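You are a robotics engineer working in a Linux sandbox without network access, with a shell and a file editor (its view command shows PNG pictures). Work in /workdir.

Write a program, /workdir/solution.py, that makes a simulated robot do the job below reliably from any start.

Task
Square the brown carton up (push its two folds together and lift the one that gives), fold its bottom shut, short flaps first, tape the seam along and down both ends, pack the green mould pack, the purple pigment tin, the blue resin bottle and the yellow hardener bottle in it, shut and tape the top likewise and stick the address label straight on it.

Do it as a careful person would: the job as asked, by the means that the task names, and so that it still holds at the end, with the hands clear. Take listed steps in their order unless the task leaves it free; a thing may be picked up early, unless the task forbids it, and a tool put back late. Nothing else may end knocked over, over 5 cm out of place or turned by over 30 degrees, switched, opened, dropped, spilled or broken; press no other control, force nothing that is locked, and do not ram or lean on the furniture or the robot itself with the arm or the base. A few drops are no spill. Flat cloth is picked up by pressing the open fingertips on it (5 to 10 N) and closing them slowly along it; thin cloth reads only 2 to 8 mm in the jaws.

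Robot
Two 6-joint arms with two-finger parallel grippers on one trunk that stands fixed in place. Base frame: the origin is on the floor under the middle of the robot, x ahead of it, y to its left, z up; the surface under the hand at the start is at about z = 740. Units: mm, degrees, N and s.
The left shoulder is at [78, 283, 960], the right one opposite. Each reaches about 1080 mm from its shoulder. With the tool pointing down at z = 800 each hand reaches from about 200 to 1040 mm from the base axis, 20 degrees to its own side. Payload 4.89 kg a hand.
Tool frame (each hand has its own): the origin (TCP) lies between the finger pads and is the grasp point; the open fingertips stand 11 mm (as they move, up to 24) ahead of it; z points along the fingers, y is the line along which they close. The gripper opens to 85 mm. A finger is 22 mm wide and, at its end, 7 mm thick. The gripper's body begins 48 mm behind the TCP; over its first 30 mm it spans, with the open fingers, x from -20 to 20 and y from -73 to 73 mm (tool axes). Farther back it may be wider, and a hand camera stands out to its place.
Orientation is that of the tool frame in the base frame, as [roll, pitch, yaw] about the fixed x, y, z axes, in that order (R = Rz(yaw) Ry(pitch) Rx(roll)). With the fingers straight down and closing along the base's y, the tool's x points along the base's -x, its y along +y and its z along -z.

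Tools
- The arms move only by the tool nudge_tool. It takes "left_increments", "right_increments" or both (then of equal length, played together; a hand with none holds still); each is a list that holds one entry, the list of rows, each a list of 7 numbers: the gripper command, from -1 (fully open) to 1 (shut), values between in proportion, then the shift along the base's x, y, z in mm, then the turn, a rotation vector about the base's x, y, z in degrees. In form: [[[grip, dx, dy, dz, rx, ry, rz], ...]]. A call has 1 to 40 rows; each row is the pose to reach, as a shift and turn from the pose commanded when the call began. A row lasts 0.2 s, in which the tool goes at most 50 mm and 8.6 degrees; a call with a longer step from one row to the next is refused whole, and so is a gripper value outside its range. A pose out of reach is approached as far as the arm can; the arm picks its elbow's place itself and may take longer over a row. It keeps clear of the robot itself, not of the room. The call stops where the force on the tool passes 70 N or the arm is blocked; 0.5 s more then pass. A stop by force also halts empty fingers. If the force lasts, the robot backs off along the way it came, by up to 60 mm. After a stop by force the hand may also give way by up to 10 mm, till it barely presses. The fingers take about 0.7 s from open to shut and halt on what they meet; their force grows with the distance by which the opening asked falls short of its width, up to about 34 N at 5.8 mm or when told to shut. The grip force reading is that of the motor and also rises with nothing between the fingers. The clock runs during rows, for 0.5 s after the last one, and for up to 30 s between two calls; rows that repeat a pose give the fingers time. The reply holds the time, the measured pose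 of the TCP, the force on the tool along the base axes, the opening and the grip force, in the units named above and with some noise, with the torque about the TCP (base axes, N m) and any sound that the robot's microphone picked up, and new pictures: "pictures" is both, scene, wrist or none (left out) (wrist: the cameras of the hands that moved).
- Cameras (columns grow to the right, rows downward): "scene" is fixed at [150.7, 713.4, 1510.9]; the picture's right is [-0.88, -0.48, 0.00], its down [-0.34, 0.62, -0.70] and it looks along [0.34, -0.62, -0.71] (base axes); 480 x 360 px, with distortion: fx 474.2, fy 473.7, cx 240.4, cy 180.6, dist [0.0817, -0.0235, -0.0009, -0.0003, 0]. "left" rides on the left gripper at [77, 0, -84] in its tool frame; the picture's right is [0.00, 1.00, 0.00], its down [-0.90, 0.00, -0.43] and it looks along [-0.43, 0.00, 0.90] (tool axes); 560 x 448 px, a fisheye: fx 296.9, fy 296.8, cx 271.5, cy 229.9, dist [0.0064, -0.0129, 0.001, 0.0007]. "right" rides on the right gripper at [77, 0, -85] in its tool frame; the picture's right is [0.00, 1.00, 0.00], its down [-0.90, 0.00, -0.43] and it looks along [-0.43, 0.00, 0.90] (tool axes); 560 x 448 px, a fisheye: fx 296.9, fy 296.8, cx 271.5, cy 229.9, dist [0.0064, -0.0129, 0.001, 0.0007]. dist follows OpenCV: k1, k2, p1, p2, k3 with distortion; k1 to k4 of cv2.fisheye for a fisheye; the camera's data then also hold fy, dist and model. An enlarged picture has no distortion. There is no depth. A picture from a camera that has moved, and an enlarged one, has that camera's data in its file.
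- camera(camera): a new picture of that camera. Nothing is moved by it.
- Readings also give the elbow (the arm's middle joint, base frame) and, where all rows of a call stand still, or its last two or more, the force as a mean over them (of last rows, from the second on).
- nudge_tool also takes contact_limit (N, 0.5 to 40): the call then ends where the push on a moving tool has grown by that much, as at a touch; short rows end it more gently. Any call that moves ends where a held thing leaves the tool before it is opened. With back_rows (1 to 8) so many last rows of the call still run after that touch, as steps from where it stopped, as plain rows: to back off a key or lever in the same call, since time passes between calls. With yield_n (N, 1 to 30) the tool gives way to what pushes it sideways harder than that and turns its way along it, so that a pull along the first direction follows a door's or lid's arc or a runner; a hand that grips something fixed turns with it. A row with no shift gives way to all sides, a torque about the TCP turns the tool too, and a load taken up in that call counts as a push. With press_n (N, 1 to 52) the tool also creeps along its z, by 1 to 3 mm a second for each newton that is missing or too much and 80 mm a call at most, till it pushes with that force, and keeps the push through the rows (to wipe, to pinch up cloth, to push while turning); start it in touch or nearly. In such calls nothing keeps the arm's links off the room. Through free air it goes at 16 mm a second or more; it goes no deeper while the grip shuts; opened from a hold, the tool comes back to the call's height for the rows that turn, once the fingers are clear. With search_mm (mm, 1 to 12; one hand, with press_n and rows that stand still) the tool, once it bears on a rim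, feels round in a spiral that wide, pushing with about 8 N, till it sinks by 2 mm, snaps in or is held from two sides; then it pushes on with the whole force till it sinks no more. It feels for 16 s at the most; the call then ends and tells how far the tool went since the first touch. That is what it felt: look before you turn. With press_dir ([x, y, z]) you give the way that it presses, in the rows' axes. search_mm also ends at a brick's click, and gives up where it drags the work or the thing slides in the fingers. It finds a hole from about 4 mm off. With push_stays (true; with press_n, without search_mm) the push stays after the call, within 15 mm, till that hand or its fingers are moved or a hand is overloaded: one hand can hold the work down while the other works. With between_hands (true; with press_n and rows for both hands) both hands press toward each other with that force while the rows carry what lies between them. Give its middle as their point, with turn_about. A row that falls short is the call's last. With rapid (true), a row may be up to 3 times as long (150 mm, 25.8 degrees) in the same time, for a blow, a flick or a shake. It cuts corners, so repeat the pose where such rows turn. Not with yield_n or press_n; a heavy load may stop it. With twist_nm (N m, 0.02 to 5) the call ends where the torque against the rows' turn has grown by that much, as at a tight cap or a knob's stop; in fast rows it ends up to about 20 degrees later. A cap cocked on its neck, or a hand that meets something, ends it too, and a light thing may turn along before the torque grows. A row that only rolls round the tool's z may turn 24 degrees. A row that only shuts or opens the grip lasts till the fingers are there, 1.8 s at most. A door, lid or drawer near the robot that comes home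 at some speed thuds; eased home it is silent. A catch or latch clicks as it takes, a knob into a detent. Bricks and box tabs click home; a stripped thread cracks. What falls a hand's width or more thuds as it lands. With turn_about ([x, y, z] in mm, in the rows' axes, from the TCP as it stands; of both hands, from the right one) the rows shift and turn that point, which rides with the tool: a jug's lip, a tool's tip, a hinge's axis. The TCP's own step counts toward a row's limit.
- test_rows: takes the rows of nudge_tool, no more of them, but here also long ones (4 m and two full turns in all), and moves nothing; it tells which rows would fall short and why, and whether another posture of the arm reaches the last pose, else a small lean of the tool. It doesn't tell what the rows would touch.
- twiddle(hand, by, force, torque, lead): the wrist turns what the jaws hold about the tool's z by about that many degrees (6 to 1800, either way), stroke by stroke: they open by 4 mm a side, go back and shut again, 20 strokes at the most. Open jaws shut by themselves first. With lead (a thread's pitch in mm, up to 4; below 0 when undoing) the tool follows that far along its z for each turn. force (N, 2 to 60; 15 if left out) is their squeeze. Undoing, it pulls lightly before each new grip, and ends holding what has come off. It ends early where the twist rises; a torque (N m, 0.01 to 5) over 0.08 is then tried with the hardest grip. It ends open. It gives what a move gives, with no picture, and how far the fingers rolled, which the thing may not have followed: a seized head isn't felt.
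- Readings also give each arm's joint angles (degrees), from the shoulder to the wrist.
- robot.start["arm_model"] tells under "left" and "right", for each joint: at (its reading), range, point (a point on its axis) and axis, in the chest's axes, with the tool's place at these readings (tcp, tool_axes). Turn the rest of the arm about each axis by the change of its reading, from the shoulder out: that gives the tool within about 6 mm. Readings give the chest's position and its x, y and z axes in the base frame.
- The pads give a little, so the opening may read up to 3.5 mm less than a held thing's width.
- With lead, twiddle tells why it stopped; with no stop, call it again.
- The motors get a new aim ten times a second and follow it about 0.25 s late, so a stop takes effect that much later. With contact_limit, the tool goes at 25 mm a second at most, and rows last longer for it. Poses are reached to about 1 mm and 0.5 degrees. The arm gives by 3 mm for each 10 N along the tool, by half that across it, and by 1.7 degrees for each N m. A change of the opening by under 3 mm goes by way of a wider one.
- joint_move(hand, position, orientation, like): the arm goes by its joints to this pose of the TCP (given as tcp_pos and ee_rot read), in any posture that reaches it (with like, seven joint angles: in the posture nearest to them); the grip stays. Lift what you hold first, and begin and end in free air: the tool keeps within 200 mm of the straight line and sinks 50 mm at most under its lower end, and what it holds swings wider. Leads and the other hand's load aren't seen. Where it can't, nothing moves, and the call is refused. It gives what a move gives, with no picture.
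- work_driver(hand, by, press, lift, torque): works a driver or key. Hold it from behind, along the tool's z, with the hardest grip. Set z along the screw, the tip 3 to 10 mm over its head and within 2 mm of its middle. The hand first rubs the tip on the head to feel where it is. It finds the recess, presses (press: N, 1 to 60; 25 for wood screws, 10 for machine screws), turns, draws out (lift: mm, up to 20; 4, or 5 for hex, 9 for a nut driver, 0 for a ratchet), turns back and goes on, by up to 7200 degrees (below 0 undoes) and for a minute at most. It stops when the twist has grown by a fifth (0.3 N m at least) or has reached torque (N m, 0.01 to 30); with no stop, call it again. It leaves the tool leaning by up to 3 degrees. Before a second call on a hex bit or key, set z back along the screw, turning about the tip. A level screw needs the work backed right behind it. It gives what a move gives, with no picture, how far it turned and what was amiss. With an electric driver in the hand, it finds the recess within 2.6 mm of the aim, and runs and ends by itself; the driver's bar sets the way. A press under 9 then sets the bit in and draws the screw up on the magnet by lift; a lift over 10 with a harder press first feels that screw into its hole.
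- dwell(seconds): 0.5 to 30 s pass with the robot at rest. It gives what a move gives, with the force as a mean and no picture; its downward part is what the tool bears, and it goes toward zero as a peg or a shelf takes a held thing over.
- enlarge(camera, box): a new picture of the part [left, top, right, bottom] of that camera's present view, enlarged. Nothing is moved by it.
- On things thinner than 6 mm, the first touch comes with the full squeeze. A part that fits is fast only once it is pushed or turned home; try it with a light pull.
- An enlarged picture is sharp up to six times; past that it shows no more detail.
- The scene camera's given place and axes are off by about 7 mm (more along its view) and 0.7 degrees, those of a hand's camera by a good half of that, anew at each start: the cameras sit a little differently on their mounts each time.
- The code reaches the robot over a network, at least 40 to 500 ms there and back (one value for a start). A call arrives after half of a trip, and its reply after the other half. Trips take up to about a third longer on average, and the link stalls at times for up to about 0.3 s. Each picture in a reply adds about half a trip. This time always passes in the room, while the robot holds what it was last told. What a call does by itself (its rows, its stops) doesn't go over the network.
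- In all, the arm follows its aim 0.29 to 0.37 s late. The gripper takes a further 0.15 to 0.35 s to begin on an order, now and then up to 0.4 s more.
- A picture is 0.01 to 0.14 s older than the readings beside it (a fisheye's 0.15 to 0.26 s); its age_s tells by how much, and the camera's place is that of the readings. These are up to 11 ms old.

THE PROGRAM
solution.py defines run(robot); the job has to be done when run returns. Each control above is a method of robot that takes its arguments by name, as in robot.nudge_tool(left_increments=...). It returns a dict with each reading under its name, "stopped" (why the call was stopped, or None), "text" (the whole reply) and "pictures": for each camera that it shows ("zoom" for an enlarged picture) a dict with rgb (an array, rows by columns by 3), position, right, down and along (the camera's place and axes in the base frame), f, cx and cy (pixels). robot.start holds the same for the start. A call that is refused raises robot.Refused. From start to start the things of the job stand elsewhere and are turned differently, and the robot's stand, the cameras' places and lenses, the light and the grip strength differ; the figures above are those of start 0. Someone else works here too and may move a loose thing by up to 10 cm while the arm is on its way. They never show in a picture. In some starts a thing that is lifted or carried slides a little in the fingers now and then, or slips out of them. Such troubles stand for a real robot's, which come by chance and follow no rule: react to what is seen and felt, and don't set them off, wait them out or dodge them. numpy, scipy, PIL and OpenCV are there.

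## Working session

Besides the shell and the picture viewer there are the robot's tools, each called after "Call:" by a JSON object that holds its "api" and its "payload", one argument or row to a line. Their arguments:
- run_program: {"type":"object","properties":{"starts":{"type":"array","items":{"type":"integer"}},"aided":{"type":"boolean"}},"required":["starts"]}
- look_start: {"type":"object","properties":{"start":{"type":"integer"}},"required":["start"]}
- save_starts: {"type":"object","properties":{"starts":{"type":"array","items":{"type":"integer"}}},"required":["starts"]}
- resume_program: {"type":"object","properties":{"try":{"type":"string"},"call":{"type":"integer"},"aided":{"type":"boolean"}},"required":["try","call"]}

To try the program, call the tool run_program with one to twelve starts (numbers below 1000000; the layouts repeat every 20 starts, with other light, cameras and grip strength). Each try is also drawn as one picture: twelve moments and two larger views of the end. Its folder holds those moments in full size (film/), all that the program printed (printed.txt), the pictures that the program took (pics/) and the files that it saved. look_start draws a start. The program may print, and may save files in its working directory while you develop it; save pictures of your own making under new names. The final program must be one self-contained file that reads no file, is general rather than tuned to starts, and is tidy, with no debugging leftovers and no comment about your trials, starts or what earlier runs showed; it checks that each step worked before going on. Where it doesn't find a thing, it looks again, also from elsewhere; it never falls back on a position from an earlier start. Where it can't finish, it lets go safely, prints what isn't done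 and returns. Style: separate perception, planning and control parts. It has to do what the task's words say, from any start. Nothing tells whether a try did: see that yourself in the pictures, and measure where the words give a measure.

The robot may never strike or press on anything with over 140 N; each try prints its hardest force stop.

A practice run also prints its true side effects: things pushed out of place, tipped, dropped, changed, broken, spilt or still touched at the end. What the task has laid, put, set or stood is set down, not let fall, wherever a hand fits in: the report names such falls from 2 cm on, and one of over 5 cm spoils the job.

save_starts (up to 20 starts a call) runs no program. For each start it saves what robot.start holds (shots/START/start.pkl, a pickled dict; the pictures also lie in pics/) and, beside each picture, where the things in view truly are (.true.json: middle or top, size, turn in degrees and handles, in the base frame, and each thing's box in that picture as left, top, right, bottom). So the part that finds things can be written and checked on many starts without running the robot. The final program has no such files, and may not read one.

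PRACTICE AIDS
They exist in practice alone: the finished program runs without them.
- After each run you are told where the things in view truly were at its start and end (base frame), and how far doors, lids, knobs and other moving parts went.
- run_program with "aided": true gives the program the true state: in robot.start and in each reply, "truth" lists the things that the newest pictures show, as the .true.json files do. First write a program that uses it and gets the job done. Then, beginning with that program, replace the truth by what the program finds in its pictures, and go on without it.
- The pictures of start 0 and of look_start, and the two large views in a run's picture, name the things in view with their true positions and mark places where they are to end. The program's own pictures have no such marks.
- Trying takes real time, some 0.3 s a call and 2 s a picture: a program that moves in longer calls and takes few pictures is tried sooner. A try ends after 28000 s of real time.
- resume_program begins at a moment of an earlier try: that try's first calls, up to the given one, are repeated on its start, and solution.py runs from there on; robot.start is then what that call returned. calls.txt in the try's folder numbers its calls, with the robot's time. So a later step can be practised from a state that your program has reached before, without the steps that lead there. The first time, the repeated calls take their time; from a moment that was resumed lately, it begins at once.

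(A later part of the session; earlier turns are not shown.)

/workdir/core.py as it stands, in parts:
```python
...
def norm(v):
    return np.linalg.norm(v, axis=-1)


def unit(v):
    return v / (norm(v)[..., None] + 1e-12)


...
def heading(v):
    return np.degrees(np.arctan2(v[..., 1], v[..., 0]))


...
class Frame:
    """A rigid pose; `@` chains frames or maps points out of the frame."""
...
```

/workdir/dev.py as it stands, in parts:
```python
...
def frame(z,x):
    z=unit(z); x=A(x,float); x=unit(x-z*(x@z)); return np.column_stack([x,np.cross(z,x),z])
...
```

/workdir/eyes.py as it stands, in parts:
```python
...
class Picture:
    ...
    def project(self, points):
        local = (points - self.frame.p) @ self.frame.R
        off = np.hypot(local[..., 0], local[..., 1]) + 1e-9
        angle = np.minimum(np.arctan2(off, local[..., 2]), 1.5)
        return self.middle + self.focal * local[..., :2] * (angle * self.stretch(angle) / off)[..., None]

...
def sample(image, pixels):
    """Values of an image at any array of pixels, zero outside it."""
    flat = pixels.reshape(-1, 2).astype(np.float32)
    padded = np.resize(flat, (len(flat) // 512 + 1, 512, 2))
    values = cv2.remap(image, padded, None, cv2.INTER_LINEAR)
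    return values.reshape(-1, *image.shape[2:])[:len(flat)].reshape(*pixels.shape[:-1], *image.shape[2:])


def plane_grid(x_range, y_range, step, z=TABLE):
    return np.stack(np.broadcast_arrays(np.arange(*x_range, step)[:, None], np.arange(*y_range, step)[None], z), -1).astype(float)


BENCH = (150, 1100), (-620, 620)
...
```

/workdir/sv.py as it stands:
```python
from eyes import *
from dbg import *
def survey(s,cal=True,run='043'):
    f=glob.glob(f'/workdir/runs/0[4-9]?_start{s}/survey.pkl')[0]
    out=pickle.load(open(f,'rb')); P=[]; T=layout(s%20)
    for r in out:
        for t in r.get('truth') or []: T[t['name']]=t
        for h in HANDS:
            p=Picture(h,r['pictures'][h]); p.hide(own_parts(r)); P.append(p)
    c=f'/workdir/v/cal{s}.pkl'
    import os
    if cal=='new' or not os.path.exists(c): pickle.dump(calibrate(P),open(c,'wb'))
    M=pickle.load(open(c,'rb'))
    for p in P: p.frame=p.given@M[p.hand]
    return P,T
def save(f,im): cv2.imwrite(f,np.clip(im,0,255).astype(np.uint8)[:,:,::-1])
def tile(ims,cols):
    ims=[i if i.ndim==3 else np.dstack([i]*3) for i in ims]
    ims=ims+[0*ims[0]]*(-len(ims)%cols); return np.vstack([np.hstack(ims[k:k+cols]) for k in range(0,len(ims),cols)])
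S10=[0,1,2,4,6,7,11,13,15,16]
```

View /workdir/v/a.png

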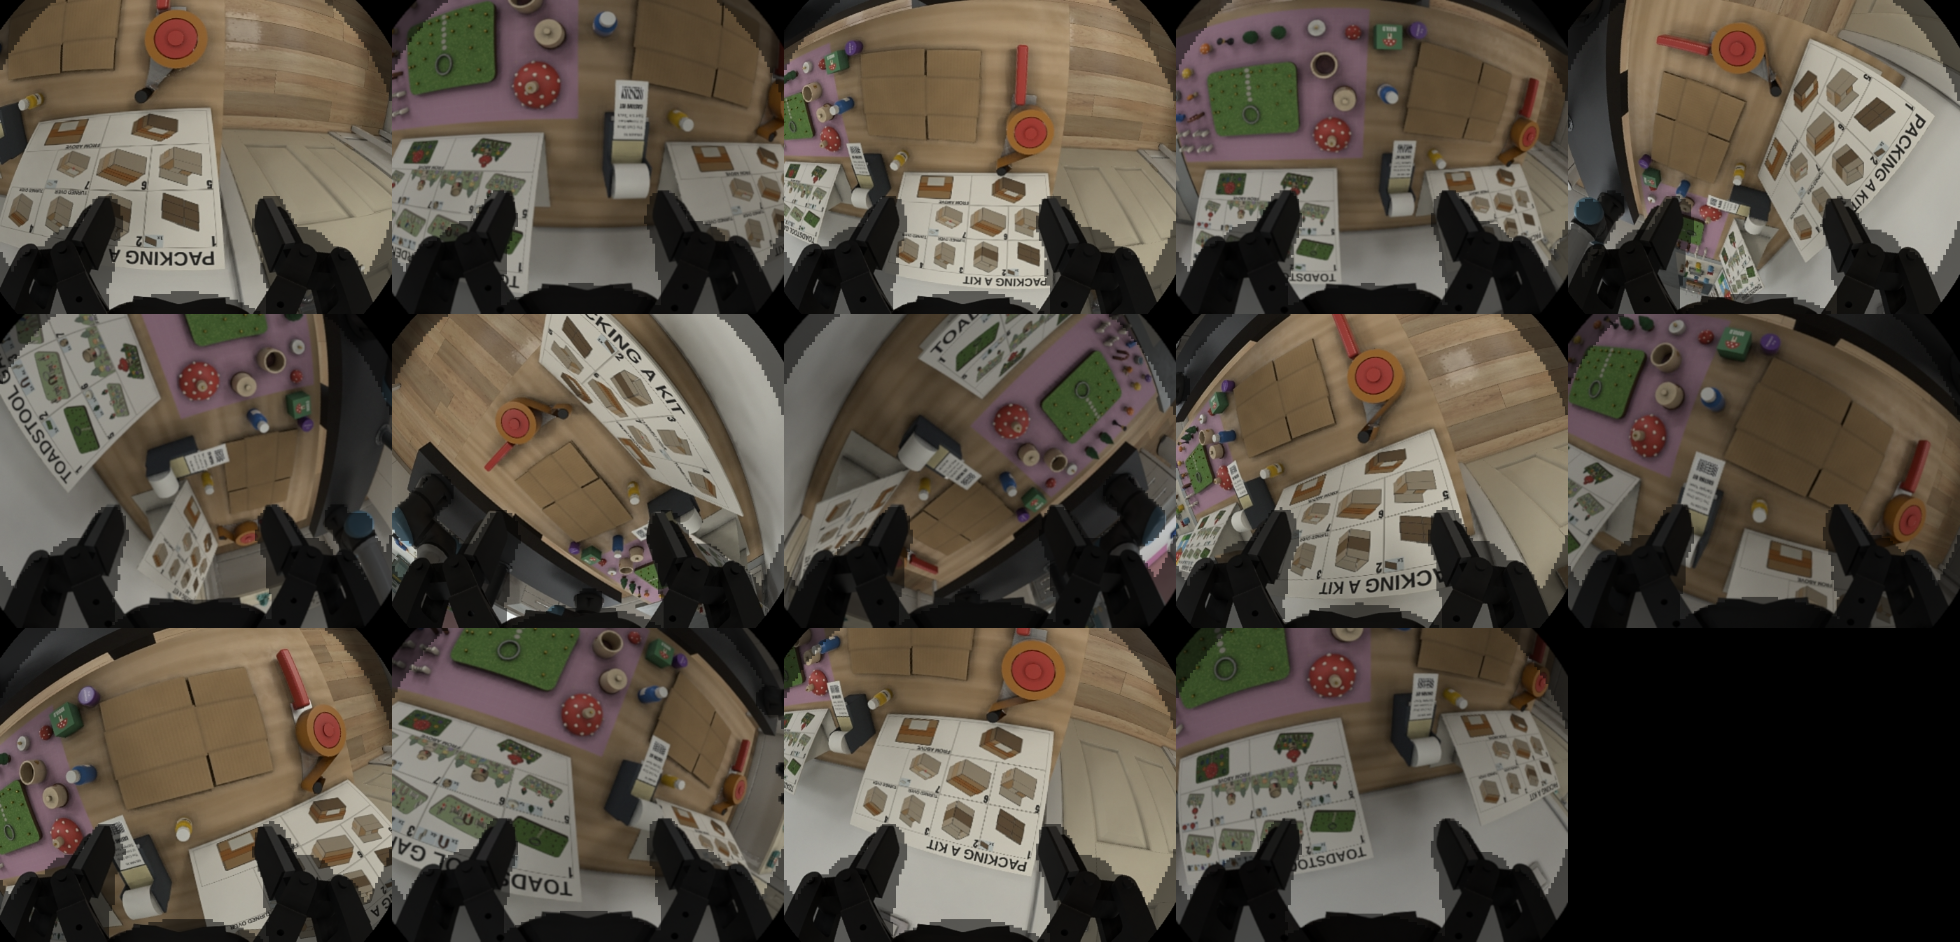

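```bash
cd /workdir; cat > t1.py <<'E'
from sv import *
# plane sweep check: height of best photo-consistency for label / pack top / mat, per hand
def best_z(P,c,half,zs,step=1.):
    sc=[]
    for z in zs:
        g=plane_grid((c[0]-half,c[0]+half),(c[1]-half,c[1]+half),step,z); V=[]
        for p in P:
            uv=p.project(g)
            if sample(p.open,uv).min()<.99 or (p.frame.p-g[0,0])[2]<.75*norm(p.frame.p-g[0,0]): continue
            v=sample(p.rgb.astype(np.float32).mean(2),uv); v=v-cv2.GaussianBlur(v,(0,0),5); V.append(v/v.std())
        sc.append(np.mean(V,0).std() if len(V)>1 else 0)
    return zs[int(np.argmax(sc))],max(sc)
for s in S10:
    P,T=survey(s); o=[]
    for n,z0 in (('address label',815),('green mould pack',782),('purple pigment tin',772)):
        for Q in (P,P[0::2],P[1::2]):
            z,sc=best_z(Q,T[n]['centre'],20 if z0>775 else 14,np.arange(z0-12,z0+12,.25)); o.append('%5.1f(%.1f)'%(z-z0,sc))
        o.append('|')
    print(s,*o)
E
python3 t1.py
```

```text
0  -0.2(1.0) -12.0(0.0)  -0.2(1.0) |  -2.5(0.9) -12.0(0.0)  -1.5(1.0) |  -3.0(0.9)  -2.2(0.9)  -1.0(1.0) |
1  -0.5(1.0) -12.0(0.0)  -0.5(1.0) |  -1.0(1.0) -12.0(0.0)  -1.2(1.0) |  -0.5(0.9) -12.0(0.0)  -0.5(0.9) |
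2   0.2(1.0) -12.0(0.0)   0.8(1.0) |  -0.5(1.0) -12.0(0.0)  -1.0(1.0) |  -0.2(0.9)  -3.5(0.9)  -1.0(1.0) |
4   0.2(1.0) -12.0(0.0)   0.2(1.0) |  -0.8(1.0) -12.0(0.0)  -1.2(1.0) |  -0.8(0.9) -12.0(0.0)  -0.8(0.9) |
6  -0.2(1.0) -12.0(0.0)  -0.2(1.0) |  -0.8(0.8) -12.0(0.0)  -0.8(0.8) |   2.0(1.0) -12.0(0.0)   2.0(1.0) |
7   0.5(1.0) -12.0(0.0)   0.5(1.0) |  -0.5(1.0) -12.0(0.0)  -0.5(1.0) |  -0.2(1.0) -12.0(0.0)  -0.8(1.0) |
11   1.0(1.0) -12.0(0.0) -12.0(0.0) |  -0.2(1.0) -12.0(0.0)  -0.2(1.0) |   0.0(0.9)  -1.0(1.0)  -0.8(1.0) |
13  -0.5(1.0)  -1.5(1.0)  -0.2(1.0) |  -1.0(1.0)  -1.0(1.0)  -1.5(1.0) |  -1.0(0.9) -10.2(0.9)  -1.0(0.9) |
15  -0.2(1.0) -12.0(0.0)  -0.2(1.0) |  -0.8(0.9) -12.0(0.0)  -1.0(0.9) |  -0.2(1.0)  -1.2(1.0)  -0.5(1.0) |
16  -0.5(1.0) -12.0(0.0) -12.0(0.0) |  -1.0(1.0) -12.0(0.0)  -1.0(1.0) |  -0.8(1.0) -12.0(0.0)  -0.8(1.0) |
```

```bash
cd /workdir; cat > t1.py <<'E'
from sv import *
import warnings; warnings.simplefilter('ignore')
ims=[]
for s in (0,7,16):
    P,T=survey(s); g=plane_grid(*BENCH,2.)[::-1,::-1]; V=[]
    K=T['brown carton inside']['top']
    for p in P:
        uv=p.project(g); v=sample(p.rgb.astype(np.float32),uv); v[sample(p.open,uv)<.99]=np.nan; V.append(v)
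    V=np.array(V); m=(norm(g[...,:2]-K[:2])<100)
    G=np.array([np.nanmedian(v[m],0) for v in V]); print(s,G.round().astype(int).tolist())
    for k in (0,1): V[k::2]*=vec(135,105,70)/np.nanmedian(G[k::2],0)
    med=np.nanmedian(V,0); d=norm(V-med)
    ims+=[np.nan_to_num(med),np.nan_to_num(np.nanmedian(d,0)*5),np.nan_to_num((d<15).sum(0)/np.isfinite(d).sum(0)*255)]
save('v/a.png',tile(ims,3))
E
python3 t1.py
```

```text
0 [[108, 88, 61], [88, 71, 49], [120, 98, 68], [93, 76, 52], [115, 93, 65], [100, 81, 56], [121, 99, 69], [98, 79, 55], [113, 92, 64], [83, 67, 46], [123, 100, 70], [104, 84, 59], [102, 82, 57], [70, 56, 38]]
7 [[105, 90, 65], [-9223372036854775808, -9223372036854775808, -9223372036854775808], [92, 79, 56], [111, 96, 69], [101, 86, 62], [113, 97, 70], [100, 85, 61], [106, 91, 65], [95, 81, 58], [96, 82, 58], [113, 97, 71], [117, 101, 73], [-9223372036854775808, -9223372036854775808, -9223372036854775808], [103, 89, 64]]
16 [[116, 101, 75], [114, 94, 68], [141, 123, 92], [135, 112, 82], [124, 108, 80], [125, 104, 76], [119, 104, 77], [127, 105, 77], [118, 103, 76], [133, 110, 81], [117, 102, 75], [113, 93, 67], [119, 104, 77], [124, 102, 75]]
```

View /workdir/v/a.png

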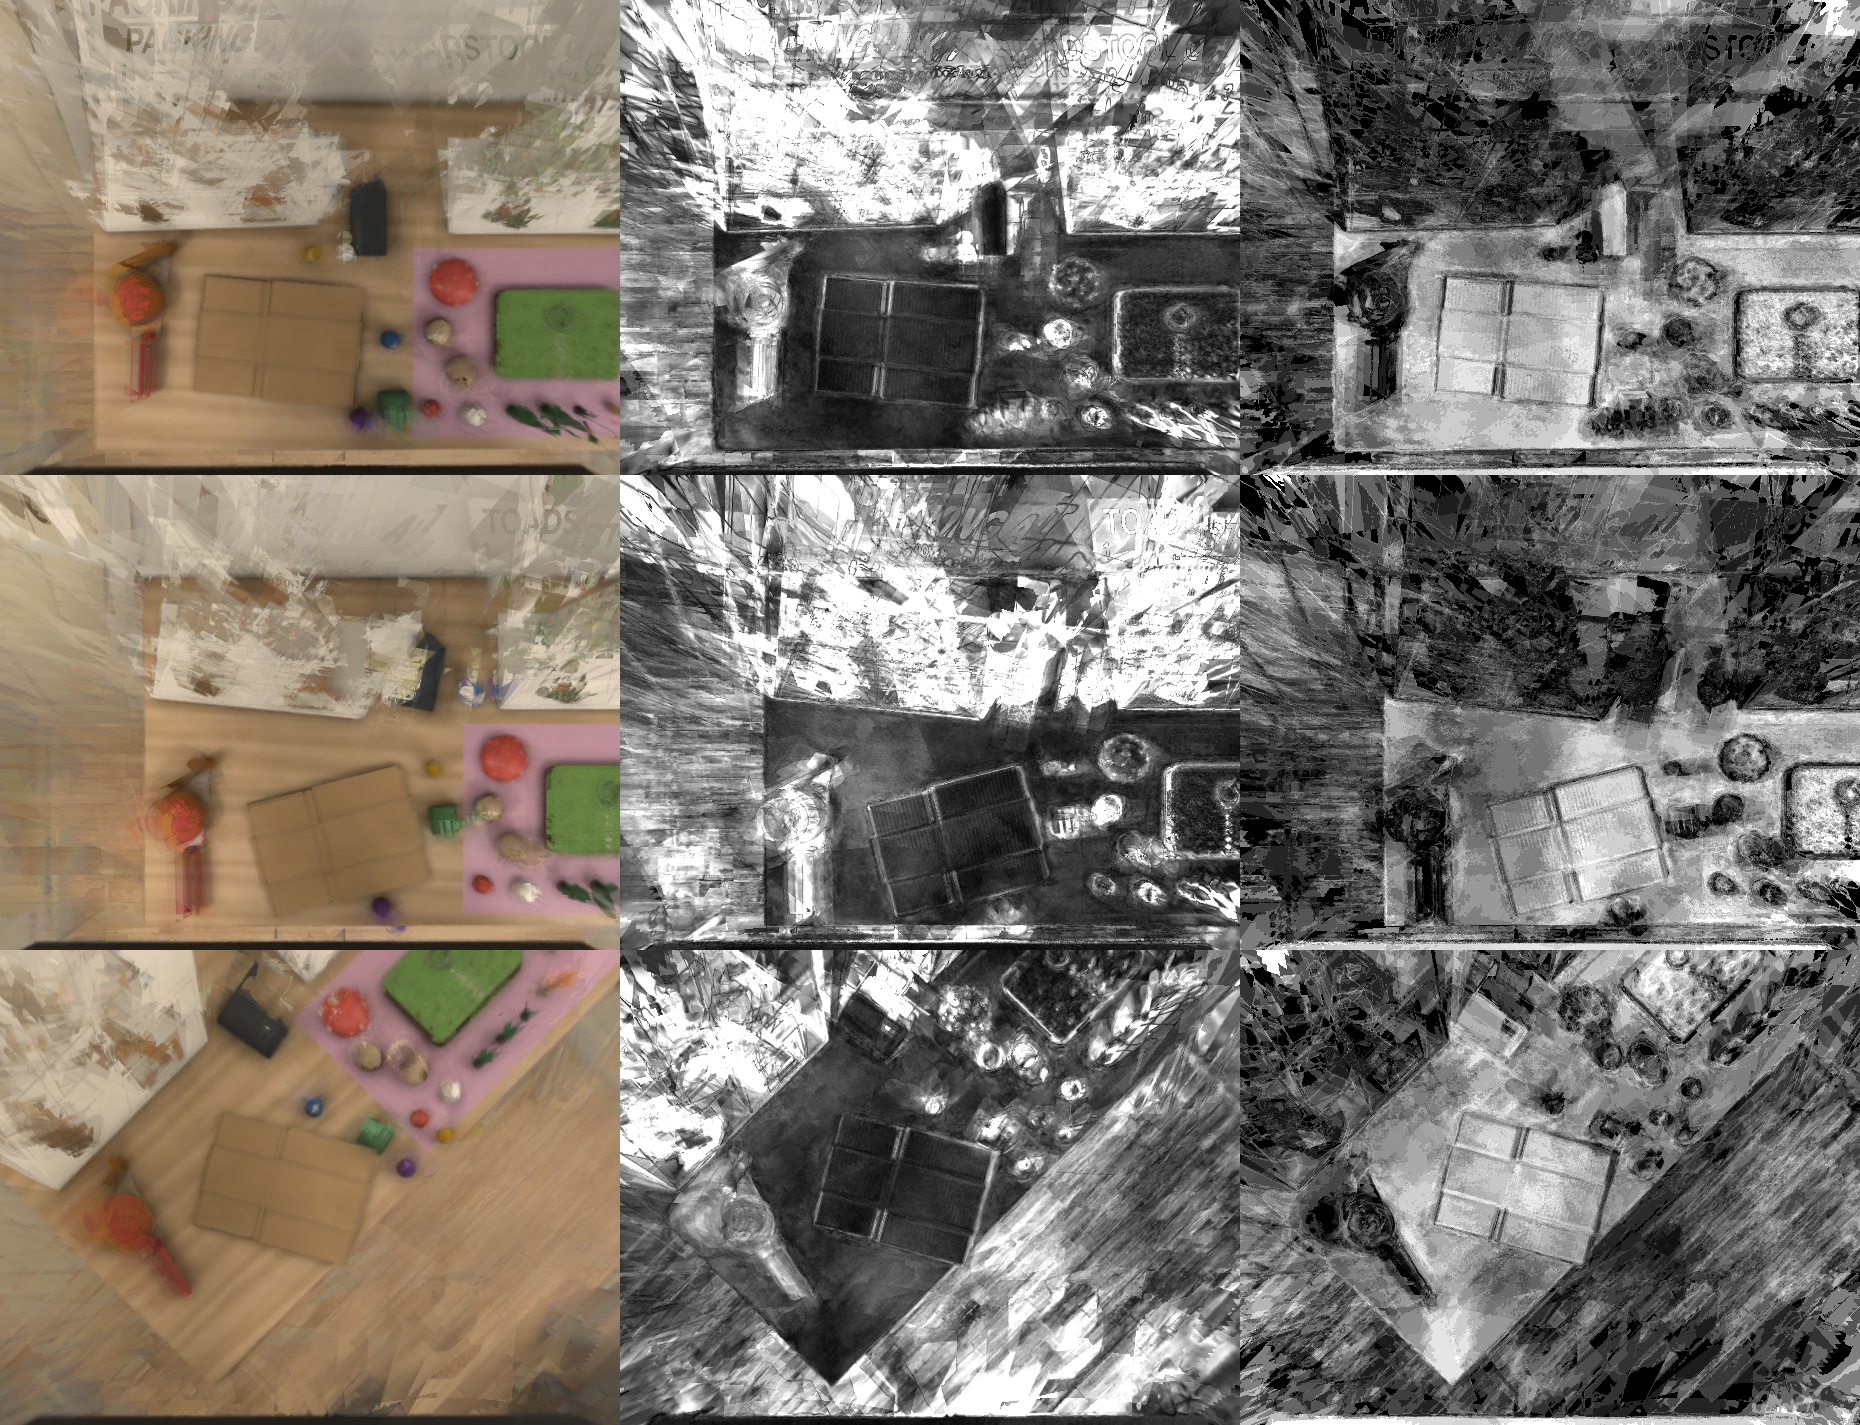

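```bash
cd /workdir; cat > t1.py <<'E'
from sv import *
import warnings; warnings.simplefilter('ignore')
P,T=survey(13)
def mos(F,hx,hy,step,Q,single=False):
    g=F@plane_grid((-hx,hx),(-hy,hy),step,0)[::-1,::-1]; V=[]
    for p in Q:
        uv=p.project(g); v=sample(p.rgb.astype(np.float32),uv); v[sample(p.open,uv)<.99]=np.nan; V.append(v)
    im=np.nan_to_num(np.nanmedian(V,0))*1.25
    for x in range(-hx,hx,10):
        for y in range(-hy,hy,10): cv2.circle(im,(int((hy-y)/step-1),int((hx-x)/step-1)),1 if x%50 or y%50 else 2,(0,255,255) if x and y else (255,0,0),-1)
    return im
ims=[];side=[]
for n,z in (('green mould pack',782),('purple pigment tin',772),('blue resin bottle',820),('yellow hardener bottle',810)):
    t=T[n]; c=vec(*t['centre'][:2],z); Q=sorted(P,key=lambda p:norm(p.frame.p-c)+1e4*(sample(p.open,p.project(c[None]))[0]<1))
    ims.append(mos(Frame(c,rz(t['yaw'])),50,50,.25,Q[:3]))
    Q=[p for p in Q if sample(p.open,p.project(c[None]))[0]>.9 and unit(p.frame.p-c)[2]<.72]; p=Q[0]; d=p.frame.p-c
    side.append(mos(Frame((*c[:2],780),rz(heading(d)+180)@ry(-90)),50,50,.25,[p]))
save('v/a.png',tile(ims+side,4))
t=T['red tape gun']; G=Frame(t['centre'],rz(t['yaw'])); print(t)
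i=T['brown carton inside']; F=Frame((*T['brown carton']['centre'][:2],740),rz(i['yaw']+90))
a=[mos(G+z*Z,170,80,.4,P) for z in (17,29)]; b=mos(F@Frame((0,-65,10)),170,180,.4,P)
save('v/b.png',np.hstack(a+[b]))
E
python3 t1.py
```

```text
{'name': 'red tape gun', 'centre': [558.0, 433.0, 769.0], 'size': [307.0, 125.0, 58.0], 'yaw': 5.0, 'tilt': 0, 'foot_top_z': [740.0, 798.0], 'handles': [[466.0, 407.0, 769.0]]}
```

View /workdir/v/a.png

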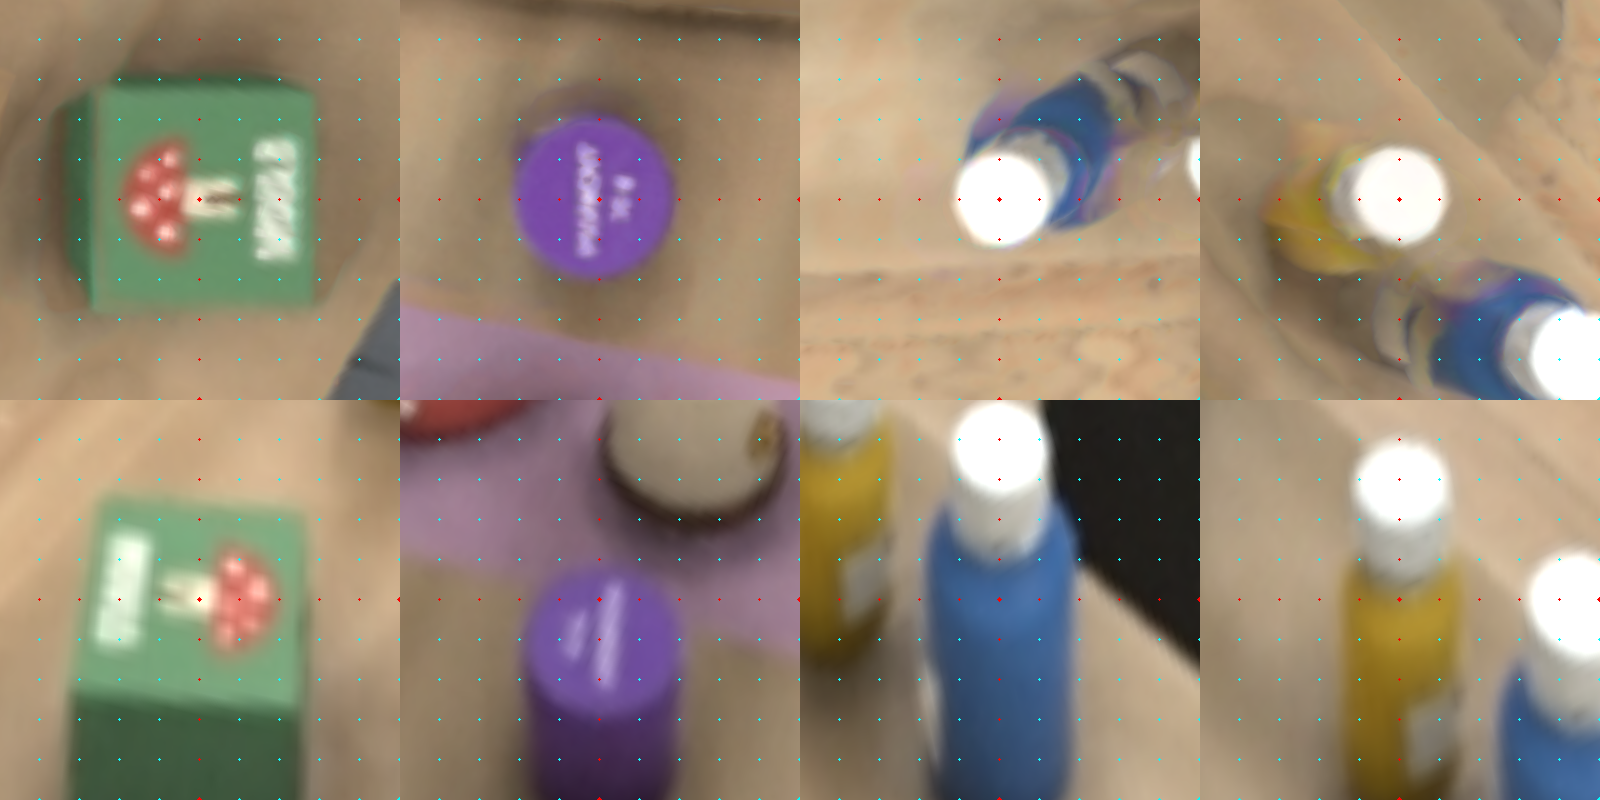

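View /workdir/v/b.png

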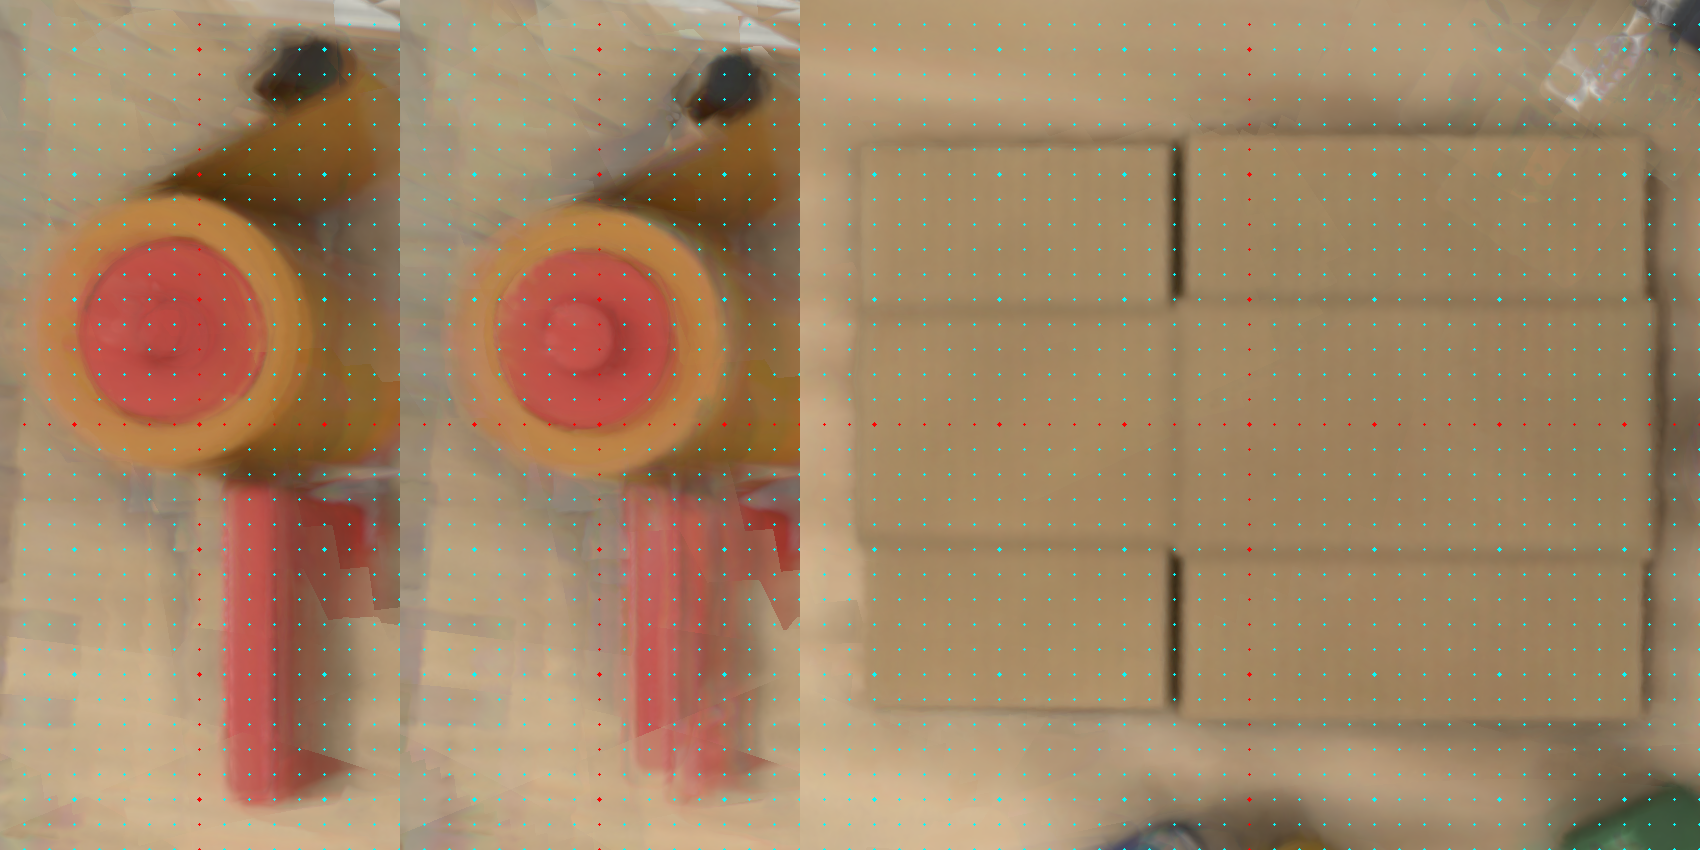

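```bash
cd /workdir; cat > t1.py <<'E'
from sv import *
import collections
def wood(Q):
    g=plane_grid((300,800),(-200,350),6.); v=np.vstack([sample(p.rgb,p.project(g))[sample(p.open,p.project(g))>.99] for p in Q])+1.
    u=np.log(v[:,0]/v[:,2]); m=(u>.3)&(u<.9)&(v[:,0]>v[:,1])&(v[:,1]>v[:,2]); L=np.log(v[m]); return np.exp(np.median(L-L[:,1:2],0)+np.median(L[:,1]))
D=collections.defaultdict(list)
for s in S10:
    P,T=survey(s); W={h:wood([p for p in P if p.hand==h]) for h in HANDS}; print(s,W)
    fr=lambda n:Frame(T[n]['centre'],rz(T[n]['yaw']))
    roof=T.get('red cottage roof'); ring=lambda r,z:[(r*cos(a),r*sin(a),z) for a in range(0,360,60)]
    S={'green':fr('green mould pack')@[(22,22,21),(-22,22,21),(22,-22,21),(-22,-22,21)],'greenside':fr('green mould pack')@ring(10,-12),'purple':fr('purple pigment tin')@ring(10,0),'blue':fr('blue resin bottle')@ring(6,0),'yellow':fr('yellow hardener bottle')@ring(5,0),
       'cap':fr('blue resin bottle')@ring(5,40),'handle':fr('red tape gun')@[(x,-18,5) for x in(-140,-100,-60)],'hub':fr('red tape gun')@(np.array(ring(25,25))+(36,8,0)),'roll':fr('red tape gun')@(np.array(ring(46,25))+(36,8,0)),
       'label':fr('address label')@[(22,-45,0),(-22,-45,0),(22,40,0)],'feeder':fr('address label')@[(0,40,-50),(0,100,-50)],'liner':fr('address label')@[(0,65,0)],'carton':Frame((*T['brown carton inside']['top'][:2],750))@ring(30,0)}
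    if roof: S['mat']=Frame((*roof['centre'][:2],740),rz(roof['yaw']+90))@[(55,40,0),(55,-60,0),(-60,65,0)]; S['roof']=fr('red cottage roof')@ring(20,-10)
    for n,k in (('fir tree','fir'),('garden base','garden'),('upper cottage storey','storey')):
        if n in T: S[k]=fr(n)@ring(4,0)
    if 'carton leaflet' in T: S['leaflet']=fr('carton leaflet')@[(x,-88,-122) for x in (-150,0,150)]
    for p in P:
        for k,pts in S.items():
            uv=p.project(np.array(pts)); v=(sample(p.rgb,uv)[sample(p.open,uv)>.99]+4.)/(W[p.hand]+4); L=np.log(v); D[k]+=list(np.column_stack([L[:,0]-L[:,1],L[:,2]-L[:,1],L.max(1)]))
for k,v in D.items(): print('%-10s'%k,*[np.array2string(np.percentile(np.array(v)[:,i],[15,30,50,70,85]),precision=2) for i in range(3)])
E
python3 t1.py
```

```text
0 {'left': array([112.4,  93. ,  67.6]), 'right': array([88.6, 73. , 53.1])}
1 {'left': array([126.8, 107. ,  81. ]), 'right': array([127.4, 108. ,  82. ])}
2 {'left': array([125.6, 106. ,  79.8]), 'right': array([112.2,  94. ,  70.2])}
4 {'left': array([110.4,  94. ,  71.8]), 'right': array([110. ,  94. ,  72.2])}
6 {'left': array([133.8, 106. ,  76.5]), 'right': array([118.2,  96. ,  71. ])}
7 {'left': array([111. ,  97. ,  74.3]), 'right': array([116.4, 102. ,  78.3])}
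11 {'left': array([129.9, 108. ,  81. ]), 'right': array([134. , 121. ,  93.2])}
13 {'left': array([128.5, 110. ,  84.8]), 'right': array([131.1, 108. ,  81.9])}
15 {'left': array([133. , 111. ,  82.4]), 'right': array([122.9, 107. ,  81.9])}
16 {'left': array([133.1, 118. ,  91.9]), 'right': array([135.5, 114. ,  87.9])}
green      [-0.54 -0.53 -0.5  -0.45 -0.37] [-0.04 -0.03 -0.02  0.01  0.06] [0.05 0.12 0.17 0.22 0.27]
greenside  [-0.54 -0.52 -0.5  -0.42 -0.22] [-0.12 -0.08 -0.03  0.    0.1 ] [-0.38 -0.23  0.03  0.18  0.29]
purple     [-0.01  0.06  0.14  0.18  0.23] [0.59 0.71 0.81 0.86 0.9 ] [-0.07  0.23  0.41  0.53  0.64]
blue       [-0.61 -0.58 -0.52 -0.4  -0.19] [0.3  0.54 0.62 0.64 0.67] [0.17 0.27 0.37 0.47 0.6 ]
yellow     [-0.13 -0.06  0.02  0.04  0.05] [-0.88 -0.79 -0.6  -0.12  0.18] [-0.01  0.07  0.16  0.26  0.46]
cap        [-0.18 -0.18 -0.17 -0.17 -0.16] [0.22 0.23 0.24 0.24 0.25] [0.75 0.8  0.86 0.91 0.95]
handle     [0.58 0.63 0.69 0.73 0.77] [0.12 0.15 0.17 0.18 0.2 ] [-0.09 -0.02  0.09  0.18  0.23]
hub        [0.48 0.59 0.67 0.72 0.74] [0.13 0.15 0.16 0.18 0.2 ] [0.02 0.13 0.18 0.22 0.28]
roll       [0.14 0.17 0.19 0.2  0.21] [-0.43 -0.41 -0.35 -0.23 -0.14] [0.02 0.11 0.17 0.2  0.26]
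label      [-0.18 -0.17 -0.17 -0.16 -0.16] [0.22 0.23 0.23 0.24 0.25] [0.76 0.81 0.87 0.91 0.95]
feeder     [-0.23 -0.21 -0.19 -0.17 -0.15] [0.1  0.24 0.26 0.29 0.31] [-0.62 -0.56 -0.38  0.43  0.77]
liner      [-0.13 -0.13 -0.12 -0.12 -0.12] [0.   0.01 0.01 0.02 0.03] [0.25 0.3  0.36 0.4  0.43]
carton     [0.01 0.01 0.02 0.02 0.03] [-0.07 -0.06 -0.05 -0.05 -0.04] [-0.14 -0.09 -0.04  0.    0.05]
mat        [0.04 0.05 0.06 0.06 0.07] [0.36 0.37 0.38 0.39 0.4 ] [0.19 0.3  0.41 0.5  0.58]
roof       [0.08 0.33 0.5  0.57 0.62] [0.11 0.14 0.16 0.18 0.2 ] [-0.04  0.05  0.14  0.22  0.29]
garden     [-0.43 -0.4  -0.35 -0.28 -0.2 ] [-0.24 -0.2  -0.09  0.01  0.13] [-0.04  0.02  0.11  0.24  0.43]
storey     [-0.09 -0.09 -0.08 -0.08 -0.06] [0.07 0.08 0.09 0.1  0.11] [0.2  0.32 0.41 0.5  0.57]
leaflet    [-0.15 -0.15 -0.15 -0.14 -0.12] [0.17 0.2  0.2  0.21 0.22] [0.18 0.52 0.62 0.69 0.75]
fir        [-0.6  -0.57 -0.55 -0.54 -0.53] [-0.12 -0.1  -0.08 -0.07 -0.06] [-0.62 -0.55 -0.46 -0.37 -0.32]
```

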